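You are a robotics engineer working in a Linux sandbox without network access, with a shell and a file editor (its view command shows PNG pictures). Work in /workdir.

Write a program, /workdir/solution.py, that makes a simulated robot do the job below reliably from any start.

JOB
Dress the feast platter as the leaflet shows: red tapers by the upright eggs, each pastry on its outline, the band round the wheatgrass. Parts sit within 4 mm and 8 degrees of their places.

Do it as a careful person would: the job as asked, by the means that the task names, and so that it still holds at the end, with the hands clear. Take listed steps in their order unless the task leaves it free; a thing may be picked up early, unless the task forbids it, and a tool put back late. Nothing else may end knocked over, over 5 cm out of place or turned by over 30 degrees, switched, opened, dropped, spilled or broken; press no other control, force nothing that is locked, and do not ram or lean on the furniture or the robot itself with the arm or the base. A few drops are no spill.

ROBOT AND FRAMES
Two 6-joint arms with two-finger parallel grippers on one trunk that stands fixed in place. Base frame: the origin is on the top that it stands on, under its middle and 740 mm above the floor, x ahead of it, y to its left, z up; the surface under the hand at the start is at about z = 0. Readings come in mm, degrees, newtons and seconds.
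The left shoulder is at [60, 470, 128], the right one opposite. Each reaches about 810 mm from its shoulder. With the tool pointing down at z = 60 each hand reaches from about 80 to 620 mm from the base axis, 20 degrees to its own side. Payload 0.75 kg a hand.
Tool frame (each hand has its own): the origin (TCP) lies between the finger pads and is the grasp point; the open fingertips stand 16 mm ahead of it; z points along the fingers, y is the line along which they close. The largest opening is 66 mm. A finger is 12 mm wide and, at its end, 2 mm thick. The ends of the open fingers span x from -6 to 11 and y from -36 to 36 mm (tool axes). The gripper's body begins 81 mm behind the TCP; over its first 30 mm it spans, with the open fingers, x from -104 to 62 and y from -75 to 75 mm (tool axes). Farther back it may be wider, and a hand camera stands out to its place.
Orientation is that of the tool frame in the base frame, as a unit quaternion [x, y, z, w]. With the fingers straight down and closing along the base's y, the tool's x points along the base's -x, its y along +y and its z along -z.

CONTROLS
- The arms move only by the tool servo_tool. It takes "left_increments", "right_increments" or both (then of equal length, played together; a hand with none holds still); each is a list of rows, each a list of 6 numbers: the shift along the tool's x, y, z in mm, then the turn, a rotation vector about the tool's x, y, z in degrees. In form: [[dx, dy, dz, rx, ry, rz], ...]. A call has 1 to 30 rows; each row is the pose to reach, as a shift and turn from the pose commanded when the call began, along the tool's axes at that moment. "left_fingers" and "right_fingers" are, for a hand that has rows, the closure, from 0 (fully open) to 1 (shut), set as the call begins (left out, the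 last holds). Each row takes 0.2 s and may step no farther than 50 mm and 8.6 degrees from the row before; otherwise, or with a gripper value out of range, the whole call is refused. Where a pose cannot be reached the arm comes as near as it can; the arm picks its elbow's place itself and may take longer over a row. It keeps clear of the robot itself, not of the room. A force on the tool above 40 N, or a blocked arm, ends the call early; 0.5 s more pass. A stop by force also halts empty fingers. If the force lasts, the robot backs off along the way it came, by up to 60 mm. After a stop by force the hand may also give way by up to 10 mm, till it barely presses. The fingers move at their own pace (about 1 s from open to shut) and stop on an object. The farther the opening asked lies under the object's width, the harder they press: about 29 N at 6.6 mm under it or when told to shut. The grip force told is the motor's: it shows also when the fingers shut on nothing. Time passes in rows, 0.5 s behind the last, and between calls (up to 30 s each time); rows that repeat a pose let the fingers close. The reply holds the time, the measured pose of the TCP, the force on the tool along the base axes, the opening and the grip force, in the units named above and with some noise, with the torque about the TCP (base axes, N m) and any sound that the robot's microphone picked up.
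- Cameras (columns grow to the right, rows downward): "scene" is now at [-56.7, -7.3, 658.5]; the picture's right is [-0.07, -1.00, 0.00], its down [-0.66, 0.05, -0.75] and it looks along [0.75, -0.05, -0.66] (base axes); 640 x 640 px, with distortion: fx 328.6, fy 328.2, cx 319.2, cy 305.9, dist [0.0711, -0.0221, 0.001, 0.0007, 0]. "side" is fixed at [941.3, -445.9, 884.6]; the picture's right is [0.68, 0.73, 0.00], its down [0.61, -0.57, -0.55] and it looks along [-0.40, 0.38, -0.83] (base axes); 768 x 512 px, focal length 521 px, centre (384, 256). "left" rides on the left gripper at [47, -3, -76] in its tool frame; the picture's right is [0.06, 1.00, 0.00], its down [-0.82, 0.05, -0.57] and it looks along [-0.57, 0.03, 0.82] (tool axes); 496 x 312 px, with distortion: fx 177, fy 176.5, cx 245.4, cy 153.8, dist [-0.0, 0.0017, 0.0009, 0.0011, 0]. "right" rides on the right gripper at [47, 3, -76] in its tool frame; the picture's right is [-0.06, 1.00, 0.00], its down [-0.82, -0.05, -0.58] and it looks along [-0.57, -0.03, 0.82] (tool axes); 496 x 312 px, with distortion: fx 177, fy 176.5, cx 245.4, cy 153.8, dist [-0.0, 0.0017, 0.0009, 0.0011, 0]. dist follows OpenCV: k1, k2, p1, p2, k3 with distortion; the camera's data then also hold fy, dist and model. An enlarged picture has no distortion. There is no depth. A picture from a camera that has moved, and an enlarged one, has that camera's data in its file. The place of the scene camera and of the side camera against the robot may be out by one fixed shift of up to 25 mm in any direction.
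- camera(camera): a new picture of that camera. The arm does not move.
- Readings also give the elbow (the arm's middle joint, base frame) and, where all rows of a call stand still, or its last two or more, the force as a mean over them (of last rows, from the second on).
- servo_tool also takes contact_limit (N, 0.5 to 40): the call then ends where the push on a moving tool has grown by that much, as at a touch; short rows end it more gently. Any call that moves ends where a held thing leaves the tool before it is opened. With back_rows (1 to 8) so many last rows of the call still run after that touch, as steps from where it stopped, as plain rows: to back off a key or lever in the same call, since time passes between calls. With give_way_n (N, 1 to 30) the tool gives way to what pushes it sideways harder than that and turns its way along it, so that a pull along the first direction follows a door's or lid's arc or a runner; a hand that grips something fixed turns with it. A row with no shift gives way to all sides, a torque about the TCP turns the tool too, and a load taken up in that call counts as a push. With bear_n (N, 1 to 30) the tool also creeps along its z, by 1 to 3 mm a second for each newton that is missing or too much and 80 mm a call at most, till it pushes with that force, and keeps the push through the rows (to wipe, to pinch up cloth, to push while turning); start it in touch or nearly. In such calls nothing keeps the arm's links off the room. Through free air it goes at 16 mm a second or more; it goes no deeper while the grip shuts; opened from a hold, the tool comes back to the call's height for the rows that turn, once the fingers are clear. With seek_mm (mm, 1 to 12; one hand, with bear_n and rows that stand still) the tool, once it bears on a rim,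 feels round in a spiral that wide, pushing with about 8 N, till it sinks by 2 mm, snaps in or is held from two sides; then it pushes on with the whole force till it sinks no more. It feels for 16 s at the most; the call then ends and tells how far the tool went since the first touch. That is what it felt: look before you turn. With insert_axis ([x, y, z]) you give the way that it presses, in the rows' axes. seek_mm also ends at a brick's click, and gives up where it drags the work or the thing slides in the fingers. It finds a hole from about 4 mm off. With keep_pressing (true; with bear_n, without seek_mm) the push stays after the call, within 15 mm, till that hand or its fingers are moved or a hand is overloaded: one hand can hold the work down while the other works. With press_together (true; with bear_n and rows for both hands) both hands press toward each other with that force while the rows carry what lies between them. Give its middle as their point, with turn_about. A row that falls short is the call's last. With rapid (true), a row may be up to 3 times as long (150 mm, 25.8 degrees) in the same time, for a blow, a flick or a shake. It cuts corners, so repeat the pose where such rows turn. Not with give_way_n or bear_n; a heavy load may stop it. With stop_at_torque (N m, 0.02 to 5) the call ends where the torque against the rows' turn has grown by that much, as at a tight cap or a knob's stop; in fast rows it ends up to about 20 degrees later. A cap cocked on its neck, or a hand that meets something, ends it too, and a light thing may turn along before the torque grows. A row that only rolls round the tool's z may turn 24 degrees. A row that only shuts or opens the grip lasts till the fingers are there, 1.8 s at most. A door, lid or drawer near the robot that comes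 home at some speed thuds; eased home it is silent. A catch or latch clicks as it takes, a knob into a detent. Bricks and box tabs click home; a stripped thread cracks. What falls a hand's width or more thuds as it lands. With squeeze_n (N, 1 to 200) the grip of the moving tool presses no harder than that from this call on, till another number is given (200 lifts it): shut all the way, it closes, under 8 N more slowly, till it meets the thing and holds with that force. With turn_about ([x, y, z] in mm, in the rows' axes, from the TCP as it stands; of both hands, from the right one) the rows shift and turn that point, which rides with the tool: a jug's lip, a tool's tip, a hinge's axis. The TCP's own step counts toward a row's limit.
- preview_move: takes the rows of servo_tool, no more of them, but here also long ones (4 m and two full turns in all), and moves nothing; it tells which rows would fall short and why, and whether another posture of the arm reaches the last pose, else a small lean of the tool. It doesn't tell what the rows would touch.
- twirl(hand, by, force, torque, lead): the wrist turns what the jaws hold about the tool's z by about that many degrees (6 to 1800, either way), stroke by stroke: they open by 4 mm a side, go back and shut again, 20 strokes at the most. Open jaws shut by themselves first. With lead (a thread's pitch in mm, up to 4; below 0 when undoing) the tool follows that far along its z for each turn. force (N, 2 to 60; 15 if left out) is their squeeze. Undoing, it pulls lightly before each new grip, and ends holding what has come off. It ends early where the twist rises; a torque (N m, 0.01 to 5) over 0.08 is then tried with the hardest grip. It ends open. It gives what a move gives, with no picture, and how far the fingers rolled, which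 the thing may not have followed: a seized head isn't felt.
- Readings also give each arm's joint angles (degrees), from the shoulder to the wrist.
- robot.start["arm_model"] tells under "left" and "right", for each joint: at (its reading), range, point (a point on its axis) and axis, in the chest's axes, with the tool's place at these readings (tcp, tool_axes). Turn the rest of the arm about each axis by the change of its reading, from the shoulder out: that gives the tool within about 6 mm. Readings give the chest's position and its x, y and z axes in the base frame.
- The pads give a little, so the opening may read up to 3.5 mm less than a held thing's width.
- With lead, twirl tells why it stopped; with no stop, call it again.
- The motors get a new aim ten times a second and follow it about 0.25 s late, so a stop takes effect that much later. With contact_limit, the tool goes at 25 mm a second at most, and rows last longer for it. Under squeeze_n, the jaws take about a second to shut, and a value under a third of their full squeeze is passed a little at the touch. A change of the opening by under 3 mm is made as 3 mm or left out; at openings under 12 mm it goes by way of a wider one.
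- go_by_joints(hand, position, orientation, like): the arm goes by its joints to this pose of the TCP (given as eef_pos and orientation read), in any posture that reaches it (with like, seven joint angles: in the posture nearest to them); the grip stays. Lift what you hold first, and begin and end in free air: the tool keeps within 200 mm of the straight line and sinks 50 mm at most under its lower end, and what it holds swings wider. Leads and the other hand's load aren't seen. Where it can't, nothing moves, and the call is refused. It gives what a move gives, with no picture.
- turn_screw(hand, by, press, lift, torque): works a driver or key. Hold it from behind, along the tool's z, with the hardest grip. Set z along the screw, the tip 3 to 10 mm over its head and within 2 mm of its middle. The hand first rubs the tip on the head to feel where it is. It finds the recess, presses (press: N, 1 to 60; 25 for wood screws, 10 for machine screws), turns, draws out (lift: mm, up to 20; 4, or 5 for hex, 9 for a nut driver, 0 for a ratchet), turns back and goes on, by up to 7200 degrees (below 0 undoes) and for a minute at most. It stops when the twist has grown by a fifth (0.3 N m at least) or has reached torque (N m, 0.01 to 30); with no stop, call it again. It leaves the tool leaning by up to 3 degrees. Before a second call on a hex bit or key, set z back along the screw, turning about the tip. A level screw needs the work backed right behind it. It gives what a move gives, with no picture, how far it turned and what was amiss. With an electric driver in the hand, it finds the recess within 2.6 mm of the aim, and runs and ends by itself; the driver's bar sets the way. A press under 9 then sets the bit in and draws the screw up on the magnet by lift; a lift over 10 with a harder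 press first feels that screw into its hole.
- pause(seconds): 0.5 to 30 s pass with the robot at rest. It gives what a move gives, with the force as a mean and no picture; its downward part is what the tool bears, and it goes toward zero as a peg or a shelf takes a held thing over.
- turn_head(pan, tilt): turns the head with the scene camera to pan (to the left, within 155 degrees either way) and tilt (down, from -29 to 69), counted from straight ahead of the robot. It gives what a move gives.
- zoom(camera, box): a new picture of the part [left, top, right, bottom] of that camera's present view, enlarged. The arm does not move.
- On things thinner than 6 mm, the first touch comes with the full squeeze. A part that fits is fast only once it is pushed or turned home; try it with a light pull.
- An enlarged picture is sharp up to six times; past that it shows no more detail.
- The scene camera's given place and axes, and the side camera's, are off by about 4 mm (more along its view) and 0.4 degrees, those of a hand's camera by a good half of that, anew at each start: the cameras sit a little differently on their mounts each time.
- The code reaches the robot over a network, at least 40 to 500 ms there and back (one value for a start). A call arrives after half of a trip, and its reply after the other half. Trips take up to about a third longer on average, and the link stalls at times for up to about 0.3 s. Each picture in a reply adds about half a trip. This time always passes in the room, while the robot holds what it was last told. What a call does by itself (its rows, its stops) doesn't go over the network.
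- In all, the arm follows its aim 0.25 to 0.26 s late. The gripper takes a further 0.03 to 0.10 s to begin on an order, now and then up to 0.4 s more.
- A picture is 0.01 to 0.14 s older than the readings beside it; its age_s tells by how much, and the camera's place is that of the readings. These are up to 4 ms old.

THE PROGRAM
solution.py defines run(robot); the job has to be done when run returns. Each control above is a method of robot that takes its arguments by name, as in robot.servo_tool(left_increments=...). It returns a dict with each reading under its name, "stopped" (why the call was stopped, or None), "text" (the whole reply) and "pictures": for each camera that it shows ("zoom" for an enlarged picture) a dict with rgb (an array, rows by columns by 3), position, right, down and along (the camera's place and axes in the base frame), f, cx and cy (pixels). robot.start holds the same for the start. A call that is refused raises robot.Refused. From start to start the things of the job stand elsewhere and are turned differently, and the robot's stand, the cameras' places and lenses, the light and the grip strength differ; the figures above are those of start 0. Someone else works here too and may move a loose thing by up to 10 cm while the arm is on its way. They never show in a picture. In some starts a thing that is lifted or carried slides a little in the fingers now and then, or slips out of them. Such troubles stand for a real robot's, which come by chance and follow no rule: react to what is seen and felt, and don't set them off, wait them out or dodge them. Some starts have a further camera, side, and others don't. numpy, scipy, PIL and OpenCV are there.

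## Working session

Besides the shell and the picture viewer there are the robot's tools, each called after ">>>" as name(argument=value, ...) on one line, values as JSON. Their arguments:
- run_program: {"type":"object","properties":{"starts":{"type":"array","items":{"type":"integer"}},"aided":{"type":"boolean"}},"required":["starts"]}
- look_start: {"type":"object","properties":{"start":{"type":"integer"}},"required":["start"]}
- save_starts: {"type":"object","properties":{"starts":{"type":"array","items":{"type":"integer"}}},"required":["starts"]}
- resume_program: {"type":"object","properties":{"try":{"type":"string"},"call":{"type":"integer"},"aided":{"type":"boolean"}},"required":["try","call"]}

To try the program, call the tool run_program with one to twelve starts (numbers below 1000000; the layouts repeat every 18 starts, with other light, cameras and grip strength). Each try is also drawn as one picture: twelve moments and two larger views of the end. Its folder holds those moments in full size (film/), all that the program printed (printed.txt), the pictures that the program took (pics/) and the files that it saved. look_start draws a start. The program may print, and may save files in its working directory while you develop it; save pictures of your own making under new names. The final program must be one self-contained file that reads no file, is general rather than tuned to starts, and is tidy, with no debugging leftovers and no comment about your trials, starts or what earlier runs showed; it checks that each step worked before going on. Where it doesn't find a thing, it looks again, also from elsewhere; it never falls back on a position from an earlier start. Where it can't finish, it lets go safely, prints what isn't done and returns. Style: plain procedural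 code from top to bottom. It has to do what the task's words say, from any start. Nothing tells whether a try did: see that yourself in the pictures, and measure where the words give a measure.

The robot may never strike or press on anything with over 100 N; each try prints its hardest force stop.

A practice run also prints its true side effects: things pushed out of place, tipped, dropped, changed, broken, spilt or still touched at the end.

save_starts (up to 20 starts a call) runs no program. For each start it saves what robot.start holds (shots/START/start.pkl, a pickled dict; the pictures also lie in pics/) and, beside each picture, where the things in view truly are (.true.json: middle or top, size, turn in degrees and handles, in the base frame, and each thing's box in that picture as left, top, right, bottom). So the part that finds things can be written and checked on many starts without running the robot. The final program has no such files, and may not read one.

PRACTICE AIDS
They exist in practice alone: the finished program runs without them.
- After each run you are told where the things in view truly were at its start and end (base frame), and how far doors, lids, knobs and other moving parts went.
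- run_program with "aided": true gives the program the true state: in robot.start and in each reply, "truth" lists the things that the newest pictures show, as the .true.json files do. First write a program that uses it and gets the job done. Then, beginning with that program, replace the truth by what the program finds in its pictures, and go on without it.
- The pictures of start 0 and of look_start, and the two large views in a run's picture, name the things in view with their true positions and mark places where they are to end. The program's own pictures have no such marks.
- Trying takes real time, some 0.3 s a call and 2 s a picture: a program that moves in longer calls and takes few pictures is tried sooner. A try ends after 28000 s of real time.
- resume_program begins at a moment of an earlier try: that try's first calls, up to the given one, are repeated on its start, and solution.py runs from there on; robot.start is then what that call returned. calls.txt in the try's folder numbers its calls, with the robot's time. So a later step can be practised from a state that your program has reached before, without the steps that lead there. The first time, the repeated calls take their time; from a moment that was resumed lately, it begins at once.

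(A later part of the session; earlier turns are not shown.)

>>> run_program(starts=[360,361,363,367,369,370,371,373,374,375,376,377], aided=true)

```text
start 360: the program ran to its end; ended at 1596 s after 900 calls; force stops 0; side effects: none; picture: runs/025_start360/film.png
truly, at the start (base frame, mm): copper feast platter middle [522.0, -47.0, 13.0], turned 89.0 degrees; wheatgrass pot middle [493.0, -388.0, 59.0], turned -92.0 degrees; red band middle [529.0, -301.0, 19.0], turned 31.0 degrees; red taper middle [385.0, -435.0, 55.0], turned 90.0 degrees; red taper middle [385.0, -285.0, 55.0], turned 90.0 degrees; red taper middle [438.0, -360.0, 55.0], turned 90.0 degrees; yellow taper middle [385.0, -360.0, 55.0], turned 90.0 degrees; yellow taper middle [438.0, -435.0, 55.0], turned 90.0 degrees; yellow taper middle [438.0, -285.0, 55.0], turned 90.0 degrees; feast egg middle [664.0, -440.0, 27.0], turned 16.0 degrees; feast egg middle [697.0, -354.0, 19.0], turned -104.0 degrees; feast egg middle [665.0, -264.0, 27.0], turned -50.0 degrees; saffron pakhlava middle [393.0, 205.0, 24.0], turned -179.0 degrees; saffron pakhlava middle [392.0, 280.0, 24.0], turned -179.0 degrees; saffron pakhlava middle [390.0, 355.0, 24.0], turned -179.0 degrees; saffron pakhlava middle [490.0, 207.0, 24.0], turned -179.0 degrees
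truly, at the end (base frame, mm): copper feast platter middle [523.0, -45.0, 13.0], turned 87.0 degrees; wheatgrass pot middle [523.0, -45.0, 54.0], turned -151.0 degrees; red band middle [522.0, -44.0, 50.0], turned 56.0 degrees; red taper middle [459.0, -42.0, 50.0], turned -59.0 degrees; red taper middle [558.0, 9.0, 50.0], turned -138.0 degrees; red taper middle [552.0, -102.0, 50.0], turned 23.0 degrees; yellow taper middle [488.0, -99.0, 50.0], turned 17.0 degrees; yellow taper middle [493.0, 12.0, 50.0], turned 57.0 degrees; yellow taper middle [587.0, -48.0, 50.0], turned 99.0 degrees; feast egg middle [401.0, -39.0, 34.0], turned 39.0 degrees; feast egg middle [578.0, -154.0, 34.0], turned 39.0 degrees; feast egg middle [589.0, 57.0, 34.0], turned -99.0 degrees; saffron pakhlava middle [632.0, 10.0, 19.0], turned 28.0 degrees; saffron pakhlava middle [516.0, -168.0, 19.0], turned -91.0 degrees; saffron pakhlava middle [529.0, 78.0, 19.0], turned 87.0 degrees; saffron pakhlava middle [626.0, -112.0, 19.0], turned 146.0 degrees
Trouble: the red taper is not as it seemed
Trouble: the yellow taper is not as it seemed
The platter is dressed.

start 361: the program ran to its end; ended at 1480 s after 783 calls; force stops 0; side effects: none; picture: runs/025_start361/film.png
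truly, at the start (base frame, mm): copper feast platter middle [520.0, -40.0, 13.0], turned 90.0 degrees; wheatgrass pot middle [507.0, -395.0, 59.0], turned -149.0 degrees; red band middle [515.0, -305.0, 19.0], turned 90.0 degrees; red taper middle [385.0, -435.0, 55.0], turned 90.0 degrees; red taper middle [385.0, -285.0, 55.0], turned 90.0 degrees; red taper middle [438.0, -360.0, 55.0], turned 90.0 degrees; yellow taper middle [385.0, -360.0, 55.0], turned 90.0 degrees; yellow taper middle [438.0, -435.0, 55.0], turned 90.0 degrees; yellow taper middle [438.0, -285.0, 55.0], turned 90.0 degrees; feast egg middle [634.0, -404.0, 37.0], turned -102.0 degrees; feast egg middle [692.0, -333.0, 27.0], turned -103.0 degrees; feast egg middle [669.0, -252.0, 27.0], turned 141.0 degrees; saffron pakhlava middle [386.0, 201.0, 24.0], turned 179.0 degrees; saffron pakhlava middle [387.0, 276.0, 24.0], turned 179.0 degrees; saffron pakhlava middle [388.0, 351.0, 24.0], turned 179.0 degrees; saffron pakhlava middle [483.0, 200.0, 24.0], turned 179.0 degrees
truly, at the end (base frame, mm): copper feast platter middle [522.0, -42.0, 13.0], turned 94.0 degrees; wheatgrass pot middle [522.0, -42.0, 54.0], turned 168.0 degrees; red band middle [523.0, -42.0, 50.0], turned 27.0 degrees; red taper middle [550.0, 16.0, 50.0], turned -121.0 degrees; red taper middle [458.0, -47.0, 50.0], turned -67.0 degrees; red taper middle [558.0, -95.0, 50.0], turned 16.0 degrees; yellow taper middle [586.0, -37.0, 50.0], turned 96.0 degrees; yellow taper middle [495.0, -100.0, 50.0], turned 43.0 degrees; yellow taper middle [486.0, 11.0, 50.0], turned 27.0 degrees; feast egg middle [401.0, -51.0, 32.0], turned -146.0 degrees; feast egg middle [591.0, -143.0, 32.0], turned 64.0 degrees; feast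 egg middle [575.0, 68.0, 32.0], turned 4.0 degrees; saffron pakhlava middle [623.0, 27.0, 19.0], turned 36.0 degrees; saffron pakhlava middle [412.0, 11.0, 19.0], turned 155.0 degrees; saffron pakhlava middle [422.0, -111.0, 19.0], turned -145.0 degrees; saffron pakhlava middle [634.0, -95.0, 19.0], turned -26.0 degrees
The platter is dressed.

start 363: the program ran to its end; ended at 1678 s after 892 calls; force stops 0; side effects: none; picture: runs/025_start363/film.png
truly, at the start (base frame, mm): copper feast platter middle [522.0, -41.0, 13.0], turned 90.0 degrees; wheatgrass pot middle [545.0, -390.0, 59.0], turned 134.0 degrees; red band middle [536.0, -304.0, 19.0], turned 90.0 degrees; red taper middle [405.0, -433.0, 55.0], turned 90.0 degrees; red taper middle [406.0, -283.0, 55.0], turned 90.0 degrees; red taper middle [458.0, -358.0, 55.0], turned 90.0 degrees; yellow taper middle [405.0, -358.0, 55.0], turned 90.0 degrees; yellow taper middle [458.0, -433.0, 55.0], turned 90.0 degrees; yellow taper middle [459.0, -283.0, 55.0], turned 90.0 degrees; feast egg middle [686.0, -414.0, 27.0], turned -1.0 degrees; feast egg middle [620.0, -360.0, 39.0], turned 90.0 degrees; feast egg middle [621.0, -282.0, 39.0], turned 90.0 degrees; saffron pakhlava middle [406.0, 176.0, 24.0], turned -29.0 degrees; saffron pakhlava middle [386.0, 283.0, 24.0], turned 178.0 degrees; saffron pakhlava middle [389.0, 358.0, 24.0], turned 178.0 degrees; saffron pakhlava middle [502.0, 185.0, 24.0], turned 92.0 degrees
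truly, at the end (base frame, mm): copper feast platter middle [526.0, -41.0, 13.0], turned 87.0 degrees; wheatgrass pot middle [526.0, -40.0, 54.0], turned 101.0 degrees; red band middle [527.0, -40.0, 50.0], turned 11.0 degrees; red taper middle [555.0, -98.0, 50.0], turned -5.0 degrees; red taper middle [462.0, -37.0, 50.0], turned -73.0 degrees; red taper middle [561.0, 13.0, 50.0], turned -125.0 degrees; yellow taper middle [590.0, -43.0, 50.0], turned 105.0 degrees; yellow taper middle [497.0, 17.0, 50.0], turned 69.0 degrees; yellow taper middle [491.0, -95.0, 50.0], turned 36.0 degrees; feast egg middle [582.0, -149.0, 33.0], turned 112.0 degrees; feast egg middle [404.0, -35.0, 32.0], turned 27.0 degrees; feast egg middle [592.0, 62.0, 34.0], turned 21.0 degrees; saffron pakhlava middle [417.0, -96.0, 19.0], turned 26.0 degrees; saffron pakhlava middle [635.0, 16.0, 19.0], turned 29.0 degrees; saffron pakhlava middle [532.0, 83.0, 19.0], turned -93.0 degrees; saffron pakhlava middle [629.0, -106.0, 19.0], turned -34.0 degrees
Trouble: the red taper is not as it seemed
Trouble: the pakhlava is not as it seemed
Trouble: a hand missed the platter's rim
The platter is dressed.

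start 367: the program ran to its end; ended at 1797 s after 902 calls; force stops 0; side effects: none; picture: runs/025_start367/film.png
truly, at the start (base frame, mm): copper feast platter middle [475.0, 15.0, 13.0], turned 93.0 degrees; wheatgrass pot middle [465.0, -365.0, 59.0], turned 90.0 degrees; red band middle [451.0, -227.0, 19.0], turned -61.0 degrees; red taper middle [335.0, -385.0, 55.0], turned 90.0 degrees; red taper middle [335.0, -235.0, 55.0], turned 90.0 degrees; red taper middle [388.0, -310.0, 55.0], turned 90.0 degrees; yellow taper middle [335.0, -310.0, 55.0], turned 90.0 degrees; yellow taper middle [388.0, -385.0, 55.0], turned 90.0 degrees; yellow taper middle [388.0, -235.0, 55.0], turned 90.0 degrees; feast egg middle [636.0, -354.0, 27.0], turned -178.0 degrees; feast egg middle [550.0, -310.0, 40.0], turned 90.0 degrees; feast egg middle [645.0, -211.0, 19.0], turned 53.0 degrees; saffron pakhlava middle [341.0, 243.0, 24.0], turned -7.0 degrees; saffron pakhlava middle [405.0, 323.0, 24.0], turned 162.0 degrees; saffron pakhlava middle [367.0, 413.0, 24.0], turned -70.0 degrees; saffron pakhlava middle [447.0, 255.0, 24.0], turned 180.0 degrees
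truly, at the end (base frame, mm): copper feast platter middle [478.0, 16.0, 13.0], turned 90.0 degrees; wheatgrass pot middle [478.0, 15.0, 54.0], turned 50.0 degrees; red band middle [479.0, 16.0, 50.0], turned -171.0 degrees; red taper middle [414.0, 15.0, 50.0], turned -50.0 degrees; red taper middle [511.0, 71.0, 50.0], turned 132.0 degrees; red taper middle [511.0, -40.0, 50.0], turned 1.0 degrees; yellow taper middle [542.0, 16.0, 50.0], turned 60.0 degrees; yellow taper middle [446.0, 71.0, 50.0], turned -42.0 degrees; yellow taper middle [446.0, -40.0, 50.0], turned 9.0 degrees; feast egg middle [356.0, 15.0, 32.0], turned -150.0 degrees; feast egg middle [540.0, -90.0, 32.0], turned -150.0 degrees; feast egg middle [539.0, 121.0, 34.0], turned 134.0 degrees; saffron pakhlava middle [478.0, 139.0, 19.0], turned -90.0 degrees; saffron pakhlava middle [584.0, -45.0, 19.0], turned 149.0 degrees; saffron pakhlava middle [478.0, -107.0, 19.0], turned 90.0 degrees; saffron pakhlava middle [372.0, 76.0, 19.0], turned -29.0 degrees
The platter is dressed.

start 369: the program ran to its end; ended at 1890 s after 993 calls; force stops 0; side effects: none; picture: runs/025_start369/film.png
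truly, at the start (base frame, mm): copper feast platter middle [508.0, -43.0, 13.0], turned 90.0 degrees; wheatgrass pot middle [507.0, -386.0, 59.0], turned 4.0 degrees; red band middle [545.0, -270.0, 19.0], turned -74.0 degrees; red taper middle [385.0, -435.0, 55.0], turned 90.0 degrees; red taper middle [385.0, -285.0, 55.0], turned 90.0 degrees; red taper middle [438.0, -360.0, 55.0], turned 90.0 degrees; yellow taper middle [385.0, -360.0, 55.0], turned 90.0 degrees; yellow taper middle [438.0, -435.0, 55.0], turned 90.0 degrees; yellow taper middle [438.0, -285.0, 55.0], turned 90.0 degrees; feast egg middle [600.0, -438.0, 39.0], turned 90.0 degrees; feast egg middle [680.0, -391.0, 27.0], turned -179.0 degrees; feast egg middle [706.0, -313.0, 19.0], turned -130.0 degrees; saffron pakhlava middle [414.0, 217.0, 24.0], turned 169.0 degrees; saffron pakhlava middle [400.0, 280.0, 24.0], turned 180.0 degrees; saffron pakhlava middle [653.0, 178.0, 21.0], turned 84.0 degrees; saffron pakhlava middle [497.0, 205.0, 24.0], turned 180.0 degrees
truly, at the end (base frame, mm): copper feast platter middle [509.0, -45.0, 13.0], turned 92.0 degrees; wheatgrass pot middle [509.0, -45.0, 54.0], turned -40.0 degrees; red band middle [509.0, -44.0, 50.0], turned 144.0 degrees; red taper middle [445.0, -47.0, 50.0], turned -111.0 degrees; red taper middle [540.0, 12.0, 50.0], turned -102.0 degrees; red taper middle [544.0, -99.0, 50.0], turned -3.0 degrees; yellow taper middle [475.0, 10.0, 50.0], turned -35.0 degrees; yellow taper middle [479.0, -101.0, 50.0], turned 89.0 degrees; yellow taper middle [574.0, -43.0, 50.0], turned 100.0 degrees; feast egg middle [387.0, -49.0, 32.0], turned 92.0 degrees; feast egg middle [567.0, 63.0, 34.0], turned 71.0 degrees; feast egg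 middle [574.0, -148.0, 32.0], turned 152.0 degrees; saffron pakhlava middle [613.0, 19.0, 19.0], turned 32.0 degrees; saffron pakhlava middle [505.0, 78.0, 19.0], turned -88.0 degrees; saffron pakhlava middle [401.0, 14.0, 19.0], turned -28.0 degrees; saffron pakhlava middle [618.0, -103.0, 19.0], turned -29.0 degrees
Trouble: the pot is not as it seemed
Trouble: the pot is not as it seemed
Trouble: the pot is not as it seemed
Trouble: the pot is not as it seemed
Trouble: the pot is not as it seemed
Trouble: the shekerbura slipped out
The platter is dressed.

start 370: the program ran to its end; ended at 1538 s after 910 calls; force stops 0; side effects: none; picture: runs/025_start370/film.png
truly, at the start (base frame, mm): copper feast platter middle [499.0, -35.0, 13.0], turned 89.0 degrees; wheatgrass pot middle [498.0, -441.0, 59.0], turned 138.0 degrees; red band middle [515.0, -305.0, 19.0], turned 90.0 degrees; red taper middle [385.0, -435.0, 55.0], turned 90.0 degrees; red taper middle [385.0, -285.0, 55.0], turned 90.0 degrees; red taper middle [438.0, -360.0, 55.0], turned 90.0 degrees; yellow taper middle [385.0, -360.0, 55.0], turned 90.0 degrees; yellow taper middle [438.0, -435.0, 55.0], turned 90.0 degrees; yellow taper middle [438.0, -285.0, 55.0], turned 90.0 degrees; feast egg middle [688.0, -388.0, 27.0], turned 177.0 degrees; feast egg middle [600.0, -360.0, 39.0], turned 90.0 degrees; feast egg middle [600.0, -282.0, 39.0], turned 90.0 degrees; saffron pakhlava middle [417.0, 202.0, 24.0], turned 33.0 degrees; saffron pakhlava middle [428.0, 273.0, 24.0], turned -177.0 degrees; saffron pakhlava middle [424.0, 348.0, 24.0], turned -177.0 degrees; saffron pakhlava middle [528.0, 203.0, 24.0], turned -177.0 degrees
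truly, at the end (base frame, mm): copper feast platter middle [500.0, -34.0, 13.0], turned 89.0 degrees; wheatgrass pot middle [501.0, -34.0, 54.0], turned 103.0 degrees; red band middle [500.0, -34.0, 50.0], turned -5.0 degrees; red taper middle [534.0, 21.0, 50.0], turned -134.0 degrees; red taper middle [531.0, -90.0, 50.0], turned 10.0 degrees; red taper middle [436.0, -32.0, 50.0], turned -68.0 degrees; yellow taper middle [564.0, -36.0, 50.0], turned 129.0 degrees; yellow taper middle [467.0, -88.0, 50.0], turned 11.0 degrees; yellow taper middle [470.0, 23.0, 50.0], turned 56.0 degrees; feast egg middle [559.0, -141.0, 32.0], turned -1.0 degrees; feast egg middle [379.0, -31.0, 32.0], turned -61.0 degrees; feast egg middle [564.0, 70.0, 34.0], turned 162.0 degrees; saffron pakhlava middle [605.0, -99.0, 19.0], turned 149.0 degrees; saffron pakhlava middle [393.0, -92.0, 19.0], turned 28.0 degrees; saffron pakhlava middle [498.0, -157.0, 19.0], turned 89.0 degrees; saffron pakhlava middle [505.0, 89.0, 19.0], turned 88.0 degrees
Trouble: the pot is not as it seemed
Trouble: the egg slipped out
The platter is dressed.

start 371: the program ran to its end; ended at 1542 s after 848 calls; force stops 0; side effects: none; picture: runs/025_start371/film.png
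truly, at the start (base frame, mm): copper feast platter middle [530.0, 14.0, 13.0], turned -89.0 degrees; wheatgrass pot middle [677.0, -384.0, 49.0], turned 172.0 degrees; red band middle [497.0, -215.0, 19.0], turned -32.0 degrees; red taper middle [385.0, -385.0, 55.0], turned 90.0 degrees; red taper middle [385.0, -235.0, 55.0], turned 90.0 degrees; red taper middle [438.0, -310.0, 55.0], turned 90.0 degrees; yellow taper middle [385.0, -310.0, 55.0], turned 90.0 degrees; yellow taper middle [438.0, -385.0, 55.0], turned 90.0 degrees; yellow taper middle [438.0, -235.0, 55.0], turned 90.0 degrees; feast egg middle [600.0, -388.0, 40.0], turned 90.0 degrees; feast egg middle [684.0, -307.0, 19.0], turned -70.0 degrees; feast egg middle [712.0, -219.0, 19.0], turned 50.0 degrees; saffron pakhlava middle [400.0, 255.0, 24.0], turned 180.0 degrees; saffron pakhlava middle [400.0, 330.0, 24.0], turned 180.0 degrees; saffron pakhlava middle [400.0, 405.0, 24.0], turned 180.0 degrees; saffron pakhlava middle [505.0, 281.0, 24.0], turned 88.0 degrees
truly, at the end (base frame, mm): copper feast platter middle [530.0, 16.0, 13.0], turned -90.0 degrees; wheatgrass pot middle [530.0, 16.0, 54.0], turned -108.0 degrees; red band middle [530.0, 16.0, 50.0], turned -91.0 degrees; red taper middle [594.0, 16.0, 50.0], turned -147.0 degrees; red taper middle [497.0, -39.0, 50.0], turned 9.0 degrees; red taper middle [498.0, 72.0, 50.0], turned -91.0 degrees; yellow taper middle [563.0, 71.0, 50.0], turned -154.0 degrees; yellow taper middle [466.0, 17.0, 50.0], turned -47.0 degrees; yellow taper middle [562.0, -40.0, 50.0], turned -1.0 degrees; feast egg middle [470.0, 122.0, 32.0], turned -60.0 degrees; feast egg middle [652.0, 15.0, 34.0], turned 108.0 degrees; feast egg middle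 [468.0, -89.0, 34.0], turned -75.0 degrees; saffron pakhlava middle [636.0, -46.0, 19.0], turned 150.0 degrees; saffron pakhlava middle [424.0, -45.0, 19.0], turned -151.0 degrees; saffron pakhlava middle [424.0, 77.0, 19.0], turned -31.0 degrees; saffron pakhlava middle [636.0, 76.0, 19.0], turned 29.0 degrees
The platter is dressed.

start 373: the program ran to its end; ended at 1746 s after 926 calls; force stops 0; side effects: none; picture: runs/025_start373/film.png
truly, at the start (base frame, mm): copper feast platter middle [546.0, -31.0, 13.0], turned 89.0 degrees; wheatgrass pot middle [490.0, -446.0, 59.0], turned 9.0 degrees; red band middle [515.0, -305.0, 19.0], turned 90.0 degrees; red taper middle [385.0, -435.0, 55.0], turned 90.0 degrees; red taper middle [385.0, -285.0, 55.0], turned 90.0 degrees; red taper middle [438.0, -360.0, 55.0], turned 90.0 degrees; yellow taper middle [385.0, -360.0, 55.0], turned 90.0 degrees; yellow taper middle [438.0, -435.0, 55.0], turned 90.0 degrees; yellow taper middle [438.0, -285.0, 55.0], turned 90.0 degrees; feast egg middle [682.0, -421.0, 27.0], turned -99.0 degrees; feast egg middle [692.0, -345.0, 27.0], turned 4.0 degrees; feast egg middle [667.0, -260.0, 27.0], turned -49.0 degrees; saffron pakhlava middle [387.0, 201.0, 24.0], turned -179.0 degrees; saffron pakhlava middle [386.0, 276.0, 24.0], turned -179.0 degrees; saffron pakhlava middle [385.0, 351.0, 24.0], turned -179.0 degrees; saffron pakhlava middle [487.0, 237.0, 24.0], turned -96.0 degrees
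truly, at the end (base frame, mm): copper feast platter middle [547.0, -33.0, 13.0], turned 93.0 degrees; wheatgrass pot middle [548.0, -33.0, 54.0], turned -46.0 degrees; red band middle [546.0, -34.0, 50.0], turned 17.0 degrees; red taper middle [582.0, -87.0, 50.0], turned -20.0 degrees; red taper middle [577.0, 24.0, 50.0], turned 160.0 degrees; red taper middle [484.0, -35.0, 50.0], turned -54.0 degrees; yellow taper middle [513.0, 22.0, 50.0], turned -38.0 degrees; yellow taper middle [611.0, -30.0, 50.0], turned 102.0 degrees; yellow taper middle [518.0, -90.0, 50.0], turned 13.0 degrees; feast egg middle [613.0, -135.0, 32.0], turned 3.0 degrees; feast egg middle [604.0, 76.0, 32.0], turned -57.0 degrees; feast egg middle [426.0, -38.0, 34.0], turned -41.0 degrees; saffron pakhlava middle [440.0, 24.0, 19.0], turned -27.0 degrees; saffron pakhlava middle [657.0, -87.0, 19.0], turned 153.0 degrees; saffron pakhlava middle [543.0, 90.0, 19.0], turned 93.0 degrees; saffron pakhlava middle [443.0, -99.0, 19.0], turned 33.0 degrees
The platter is dressed.

start 374: the program ran to its end; ended at 1512 s after 805 calls; force stops 0; side effects: none; picture: runs/025_start374/film.png
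truly, at the start (base frame, mm): copper feast platter middle [520.0, -40.0, 13.0], turned 90.0 degrees; wheatgrass pot middle [678.0, -274.0, 49.0], turned -79.0 degrees; red band middle [515.0, -264.0, 19.0], turned -161.0 degrees; red taper middle [385.0, -435.0, 55.0], turned 90.0 degrees; red taper middle [385.0, -285.0, 55.0], turned 90.0 degrees; red taper middle [438.0, -360.0, 55.0], turned 90.0 degrees; yellow taper middle [385.0, -360.0, 55.0], turned 90.0 degrees; yellow taper middle [438.0, -435.0, 55.0], turned 90.0 degrees; yellow taper middle [438.0, -285.0, 55.0], turned 90.0 degrees; feast egg middle [600.0, -438.0, 39.0], turned 90.0 degrees; feast egg middle [600.0, -360.0, 39.0], turned 90.0 degrees; feast egg middle [600.0, -282.0, 39.0], turned 90.0 degrees; saffron pakhlava middle [400.0, 205.0, 24.0], turned 180.0 degrees; saffron pakhlava middle [400.0, 280.0, 24.0], turned 180.0 degrees; saffron pakhlava middle [400.0, 355.0, 24.0], turned 180.0 degrees; saffron pakhlava middle [497.0, 205.0, 24.0], turned 180.0 degrees
truly, at the end (base frame, mm): copper feast platter middle [522.0, -41.0, 13.0], turned 93.0 degrees; wheatgrass pot middle [522.0, -42.0, 54.0], turned 25.0 degrees; red band middle [522.0, -42.0, 50.0], turned 149.0 degrees; red taper middle [457.0, -45.0, 50.0], turned 4.0 degrees; red taper middle [557.0, -95.0, 50.0], turned -15.0 degrees; red taper middle [551.0, 16.0, 50.0], turned 169.0 degrees; yellow taper middle [493.0, -99.0, 50.0], turned 26.0 degrees; yellow taper middle [487.0, 12.0, 50.0], turned 94.0 degrees; yellow taper middle [586.0, -38.0, 50.0], turned 75.0 degrees; feast egg middle [589.0, -143.0, 34.0], turned -136.0 degrees; feast egg middle [577.0, 67.0, 33.0], turned -24.0 degrees; feast egg middle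 [400.0, -48.0, 34.0], turned -69.0 degrees; saffron pakhlava middle [418.0, -109.0, 19.0], turned 32.0 degrees; saffron pakhlava middle [412.0, 13.0, 19.0], turned -27.0 degrees; saffron pakhlava middle [630.0, -96.0, 19.0], turned -27.0 degrees; saffron pakhlava middle [625.0, 25.0, 19.0], turned 34.0 degrees
The platter is dressed.

start 375: the program ran to its end; ended at 1463 s after 862 calls; force stops 0; side effects: none; picture: runs/025_start375/film.png
truly, at the start (base frame, mm): copper feast platter middle [504.0, -37.0, 13.0], turned 91.0 degrees; wheatgrass pot middle [512.0, -385.0, 59.0], turned 118.0 degrees; red band middle [497.0, -266.0, 19.0], turned 115.0 degrees; red taper middle [385.0, -435.0, 55.0], turned 90.0 degrees; red taper middle [385.0, -285.0, 55.0], turned 90.0 degrees; red taper middle [438.0, -360.0, 55.0], turned 90.0 degrees; yellow taper middle [385.0, -360.0, 55.0], turned 90.0 degrees; yellow taper middle [438.0, -435.0, 55.0], turned 90.0 degrees; yellow taper middle [438.0, -285.0, 55.0], turned 90.0 degrees; feast egg middle [689.0, -391.0, 27.0], turned -164.0 degrees; feast egg middle [600.0, -360.0, 39.0], turned 90.0 degrees; feast egg middle [666.0, -299.0, 27.0], turned 68.0 degrees; saffron pakhlava middle [517.0, 192.0, 24.0], turned -167.0 degrees; saffron pakhlava middle [400.0, 280.0, 24.0], turned 180.0 degrees; saffron pakhlava middle [400.0, 355.0, 24.0], turned 180.0 degrees; saffron pakhlava middle [694.0, 188.0, 14.0], turned 78.0 degrees
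truly, at the end (base frame, mm): copper feast platter middle [509.0, -39.0, 13.0], turned 94.0 degrees; wheatgrass pot middle [509.0, -39.0, 54.0], turned 69.0 degrees; red band middle [508.0, -39.0, 50.0], turned 9.0 degrees; red taper middle [545.0, -92.0, 50.0], turned 11.0 degrees; red taper middle [536.0, 19.0, 50.0], turned 90.0 degrees; red taper middle [445.0, -44.0, 50.0], turned -104.0 degrees; yellow taper middle [573.0, -35.0, 50.0], turned 109.0 degrees; yellow taper middle [473.0, 14.0, 50.0], turned -32.0 degrees; yellow taper middle [481.0, -97.0, 50.0], turned 75.0 degrees; feast egg middle [577.0, -140.0, 32.0], turned -56.0 degrees; feast egg middle [387.0, -48.0, 34.0], turned 108.0 degrees; feast egg middle [562.0, 71.0, 33.0], turned -24.0 degrees; saffron pakhlava middle [498.0, 84.0, 19.0], turned 94.0 degrees; saffron pakhlava middle [620.0, -93.0, 19.0], turned 154.0 degrees; saffron pakhlava middle [610.0, 30.0, 19.0], turned -145.0 degrees; saffron pakhlava middle [518.0, -161.0, 19.0], turned 95.0 degrees
Trouble: the shekerbura is not as it seemed
The platter is dressed.

start 376: the program ran to its end; ended at 1588 s after 938 calls; force stops 0; side effects: none; picture: runs/025_start376/film.png
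truly, at the start (base frame, mm): copper feast platter middle [520.0, -40.0, 13.0], turned 90.0 degrees; wheatgrass pot middle [546.0, -441.0, 59.0], turned -76.0 degrees; red band middle [492.0, -338.0, 19.0], turned -171.0 degrees; red taper middle [385.0, -435.0, 55.0], turned 90.0 degrees; red taper middle [385.0, -285.0, 55.0], turned 90.0 degrees; red taper middle [438.0, -360.0, 55.0], turned 90.0 degrees; yellow taper middle [385.0, -360.0, 55.0], turned 90.0 degrees; yellow taper middle [438.0, -435.0, 55.0], turned 90.0 degrees; yellow taper middle [438.0, -285.0, 55.0], turned 90.0 degrees; feast egg middle [686.0, -393.0, 27.0], turned 169.0 degrees; feast egg middle [600.0, -360.0, 39.0], turned 90.0 degrees; feast egg middle [683.0, -311.0, 27.0], turned 101.0 degrees; saffron pakhlava middle [400.0, 205.0, 24.0], turned 180.0 degrees; saffron pakhlava middle [400.0, 280.0, 24.0], turned 180.0 degrees; saffron pakhlava middle [400.0, 355.0, 24.0], turned 180.0 degrees; saffron pakhlava middle [694.0, 282.0, 14.0], turned -93.0 degrees
truly, at the end (base frame, mm): copper feast platter middle [520.0, -42.0, 13.0], turned 92.0 degrees; wheatgrass pot middle [521.0, -42.0, 54.0], turned -129.0 degrees; red band middle [521.0, -42.0, 50.0], turned 85.0 degrees; red taper middle [551.0, 14.0, 50.0], turned 105.0 degrees; red taper middle [554.0, -96.0, 50.0], turned -17.0 degrees; red taper middle [456.0, -44.0, 50.0], turned -61.0 degrees; yellow taper middle [585.0, -40.0, 50.0], turned 116.0 degrees; yellow taper middle [486.0, 13.0, 50.0], turned 43.0 degrees; yellow taper middle [490.0, -98.0, 50.0], turned 11.0 degrees; feast egg middle [585.0, -146.0, 32.0], turned -88.0 degrees; feast egg middle [399.0, -46.0, 34.0], turned 131.0 degrees; feast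 egg middle [578.0, 66.0, 34.0], turned 45.0 degrees; saffron pakhlava middle [628.0, -101.0, 19.0], turned 152.0 degrees; saffron pakhlava middle [413.0, 14.0, 19.0], turned -28.0 degrees; saffron pakhlava middle [625.0, 23.0, 19.0], turned -148.0 degrees; saffron pakhlava middle [523.0, -166.0, 19.0], turned -87.0 degrees
Trouble: a hand did not get to the platter's rim
The platter is dressed.

start 377: the program ran to its end; ended at 481 s after 226 calls; force stops 0; side effects: none; picture: runs/025_start377/film.png
truly, at the start (base frame, mm): copper feast platter middle [525.0, -43.0, 13.0], turned 93.0 degrees; wheatgrass pot middle [515.0, -415.0, 59.0], turned 90.0 degrees; red band middle [515.0, -305.0, 19.0], turned 90.0 degrees; red taper middle [385.0, -435.0, 55.0], turned 90.0 degrees; red taper middle [385.0, -285.0, 55.0], turned 90.0 degrees; red taper middle [438.0, -360.0, 55.0], turned 90.0 degrees; yellow taper middle [385.0, -360.0, 55.0], turned 90.0 degrees; yellow taper middle [438.0, -435.0, 55.0], turned 90.0 degrees; yellow taper middle [438.0, -285.0, 55.0], turned 90.0 degrees; feast egg middle [697.0, -434.0, 27.0], turned 110.0 degrees; feast egg middle [680.0, -356.0, 27.0], turned -62.0 degrees; feast egg middle [667.0, -268.0, 27.0], turned -16.0 degrees; saffron pakhlava middle [417.0, 192.0, 24.0], turned -96.0 degrees; saffron pakhlava middle [400.0, 280.0, 24.0], turned 180.0 degrees; saffron pakhlava middle [581.0, 364.0, 24.0], turned 153.0 degrees; saffron pakhlava middle [497.0, 205.0, 24.0], turned 180.0 degrees
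truly, at the end (base frame, mm): copper feast platter middle [525.0, -43.0, 13.0], turned 93.0 degrees; wheatgrass pot middle [515.0, -415.0, 59.0], turned 90.0 degrees; red band middle [515.0, -305.0, 19.0], turned 90.0 degrees; red taper middle [385.0, -435.0, 55.0], turned 90.0 degrees; red taper middle [385.0, -285.0, 55.0], turned 90.0 degrees; red taper middle [438.0, -360.0, 55.0], turned 90.0 degrees; yellow taper middle [385.0, -360.0, 55.0], turned 90.0 degrees; yellow taper middle [438.0, -435.0, 55.0], turned 90.0 degrees; yellow taper middle [438.0, -285.0, 55.0], turned 90.0 degrees; feast egg middle [697.0, -434.0, 27.0], turned 110.0 degrees; feast egg middle [680.0, -356.0, 27.0], turned -62.0 degrees; feast egg middle [667.0, -268.0, 27.0], turned -16.0 degrees; saffron pakhlava middle [417.0, 192.0, 24.0], turned -96.0 degrees; saffron pakhlava middle [400.0, 280.0, 24.0], turned 180.0 degrees; saffron pakhlava middle [581.0, 364.0, 24.0], turned 153.0 degrees; saffron pakhlava middle [497.0, 205.0, 24.0], turned 180.0 degrees
Trouble: the left arm could not be calibrated
Trouble: the left arm could not be calibrated
Trouble: the left arm could not be calibrated
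Not done: nothing was put on the platter.
```

```bash
cd /workdir && ls runs | tail -15 && cat src/p5_calib.py && ls runs/025_start377/pics | head -60 && cat runs/025_start377/printed.txt | head -30
```

```text
024_start28
024_start46
024_start64
025_start360
025_start361
025_start363
025_start367
025_start369
025_start370
025_start371
025_start373
025_start374
025_start375
025_start376
025_start377


# ---------------------------------------------------------------- calibrating the arms

PARK = {hand: pointing_down([260, -520 * SIDE[hand], 260]) for hand in HANDS}
VIEWPOINTS = np.array([[-14, 28, 48, -29, 95, -64], [-7, -4, 110, 9, 34, -118], [-8, 22, 84, -39, 30, -70],
                       [-18, 39, 51, 38, 101, -30], [-35, 2, 114, 60, 53, -11], [-6, 22, 72, 10, 98, 16],
                       [-2, 22, 85, 46, 33, 74], [-13, 49, 36, 48, 80, 134], [-43, 11, 89, 41, 72, 156]], float)
ARM_DOUBT = np.r_[[3] * 6, 15, 15, 3, 0.6, 0.6, 0.6, 1.5, 1.5, 5, 0.25, 0.25, 0.25]


def take_stock(robot):
    for store in (ARM, LENS, WORLD):
        store.clear()
    for camera in ("scene",) + HANDS:
        LENS[camera] = dict(robot.start["pictures"][camera], gain=np.ones(3, np.float32))
    WORLD.update(scene=given_pose(LENS["scene"]), platter=shift(510, 0, FLOOR), things=[], boards=[], fixed=[],
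                 mirages=[], abandoned=[], doubt=0, step=(), finished=False)
    for hand in HANDS:
        ARM[hand] = dict(sent=reading_pose(robot.start, hand), held=None, lag=np.c_[np.zeros(6), -SAG, FRICTION],
                         lag_spread=np.tile(np.diag([0.1, 0.2, 0.1]) ** 2, (6, 1, 1)),
                         given_mount=inv(reading_pose(robot.start, hand)) @ given_pose(LENS[hand]))
        set_errors(hand, np.zeros(18))
    note(robot.start)


def set_errors(hand, errors):
    ARM[hand].update(offsets=errors[:6], mount=ARM[hand]["given_mount"] @ from_row(errors[12:]),
                     base=frame(SHOULDER[hand]) @ from_row(errors[6:12]) @ frame(-SHOULDER[hand]))


def fit_arm(hand, sightings):
    """Fit joint offsets, base and camera mount to the platter poses seen; returns each sighting's misfit."""
    errors, trust = np.zeros(18), np.ones(len(sightings))

    def misfit(change):
        set_errors(hand, errors + change)
        return np.concatenate([root @ to_row(inv(seen) @ inv(tool_at(hand, q) @ ARM[hand]["mount"]) @ WORLD["platter"])
                               for q, seen, root in sightings])

    for turn_of_fit in range(7):
        error, slope = jacobian(misfit, 18)
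        sizes = norm(error.reshape(-1, 6), axis=1)
        if turn_of_fit > 2:
            trust = 1 / (1 + (sizes / 4) ** 2)
        weight = np.repeat(trust, 6)
        errors = errors - np.linalg.solve(slope.T @ (slope * weight[:, None]) + np.diag(ARM_DOUBT ** -2.0),
                                          slope.T @ (weight * error) + errors / ARM_DOUBT ** 2)
    set_errors(hand, errors)
    return sizes


def sight_platter(robot, hand, first):
    """The platter's pose in the hand camera, or nothing where too little of it shows."""
    platter = WORLD["platter"]
    view = look(robot, hand, around(platter[:3, 3], 220 if first else 175))
    yaw = heading(platter[:3, 0])
    guesses = [platter, search_platter(view, platter[:3, 3], 75, yaw + np.arange(-12, 13, 2))]
    fits = [fit_marks(view, guess, [20, 20, 20, 5, 5, 5], (16, 12, 8, 6, 4, 3, 2)) for guess in guesses]
    seen, information, count = max(fits, key=lambda fit: fit[2])
    if count < 120:
        return []
    if first:
        balance(hand, view, seen)
    spread = 9 * inv(information) + np.diag([0.15] * 3 + [0.04] * 3) ** 2
    return [(view["q"], inv(view["pose"]) @ seen, np.linalg.cholesky(inv(spread)).T)]


def calibrate(robot, hand):
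    """Look at the platter from many postures to learn where this hand truly is."""
    for _ in range(3):
        sightings, before = [], WORLD["platter"]
        facing = SIDE[hand] * heading(before[:3, 3] - SHOULDER[hand])
        for viewpoint in VIEWPOINTS:
            q = viewpoint + [min(facing, 52), 0, 0, 0, 0, 0] - ARM[hand]["offsets"]
            if travel(robot, hand, tool_at(hand, q), must=False):
                sightings += sight_platter(robot, hand, not sightings)
            if sightings:
                sizes = fit_arm(hand, sightings)
        travel(robot, hand, PARK[hand])
        find_platter(robot)
        if sightings and np.sum(sizes < 4) >= 5 and norm(to_row(inv(before) @ WORLD["platter"])) < 1.5:
            return
    raise Trouble(f"the {hand} arm could not be calibrated")
000_left.json
000_left.png
000_right.json
000_right.png
000_scene.json
000_scene.png
000_side.json
000_side.png
006_zoom.json
006_zoom.png
007_zoom.json
007_zoom.png
008_zoom.json
008_zoom.png
009_zoom.json
009_zoom.png
010_zoom.json
010_zoom.png
011_zoom.json
011_zoom.png
012_zoom.json
012_zoom.png
013_zoom.json
013_zoom.png
015_zoom.json
015_zoom.png
016_zoom.json
016_zoom.png
018_zoom.json
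018_zoom.png
021_zoom.json
021_zoom.png
023_zoom.json
023_zoom.png
026_zoom.json
026_zoom.png
029_zoom.json
029_zoom.png
031_zoom.json
031_zoom.png
034_zoom.json
034_zoom.png
037_zoom.json
037_zoom.png
039_zoom.json
039_zoom.png
042_zoom.json
042_zoom.png
046_zoom.json
046_zoom.png
049_zoom.json
049_zoom.png
051_zoom.json
051_zoom.png
054_zoom.json
054_zoom.png
057_zoom.json
057_zoom.png
059_zoom.json
059_zoom.png
Trouble: the left arm could not be calibrated
Trouble: the left arm could not be calibrated
Trouble: the left arm could not be calibrated
Not done: nothing was put on the platter.
```

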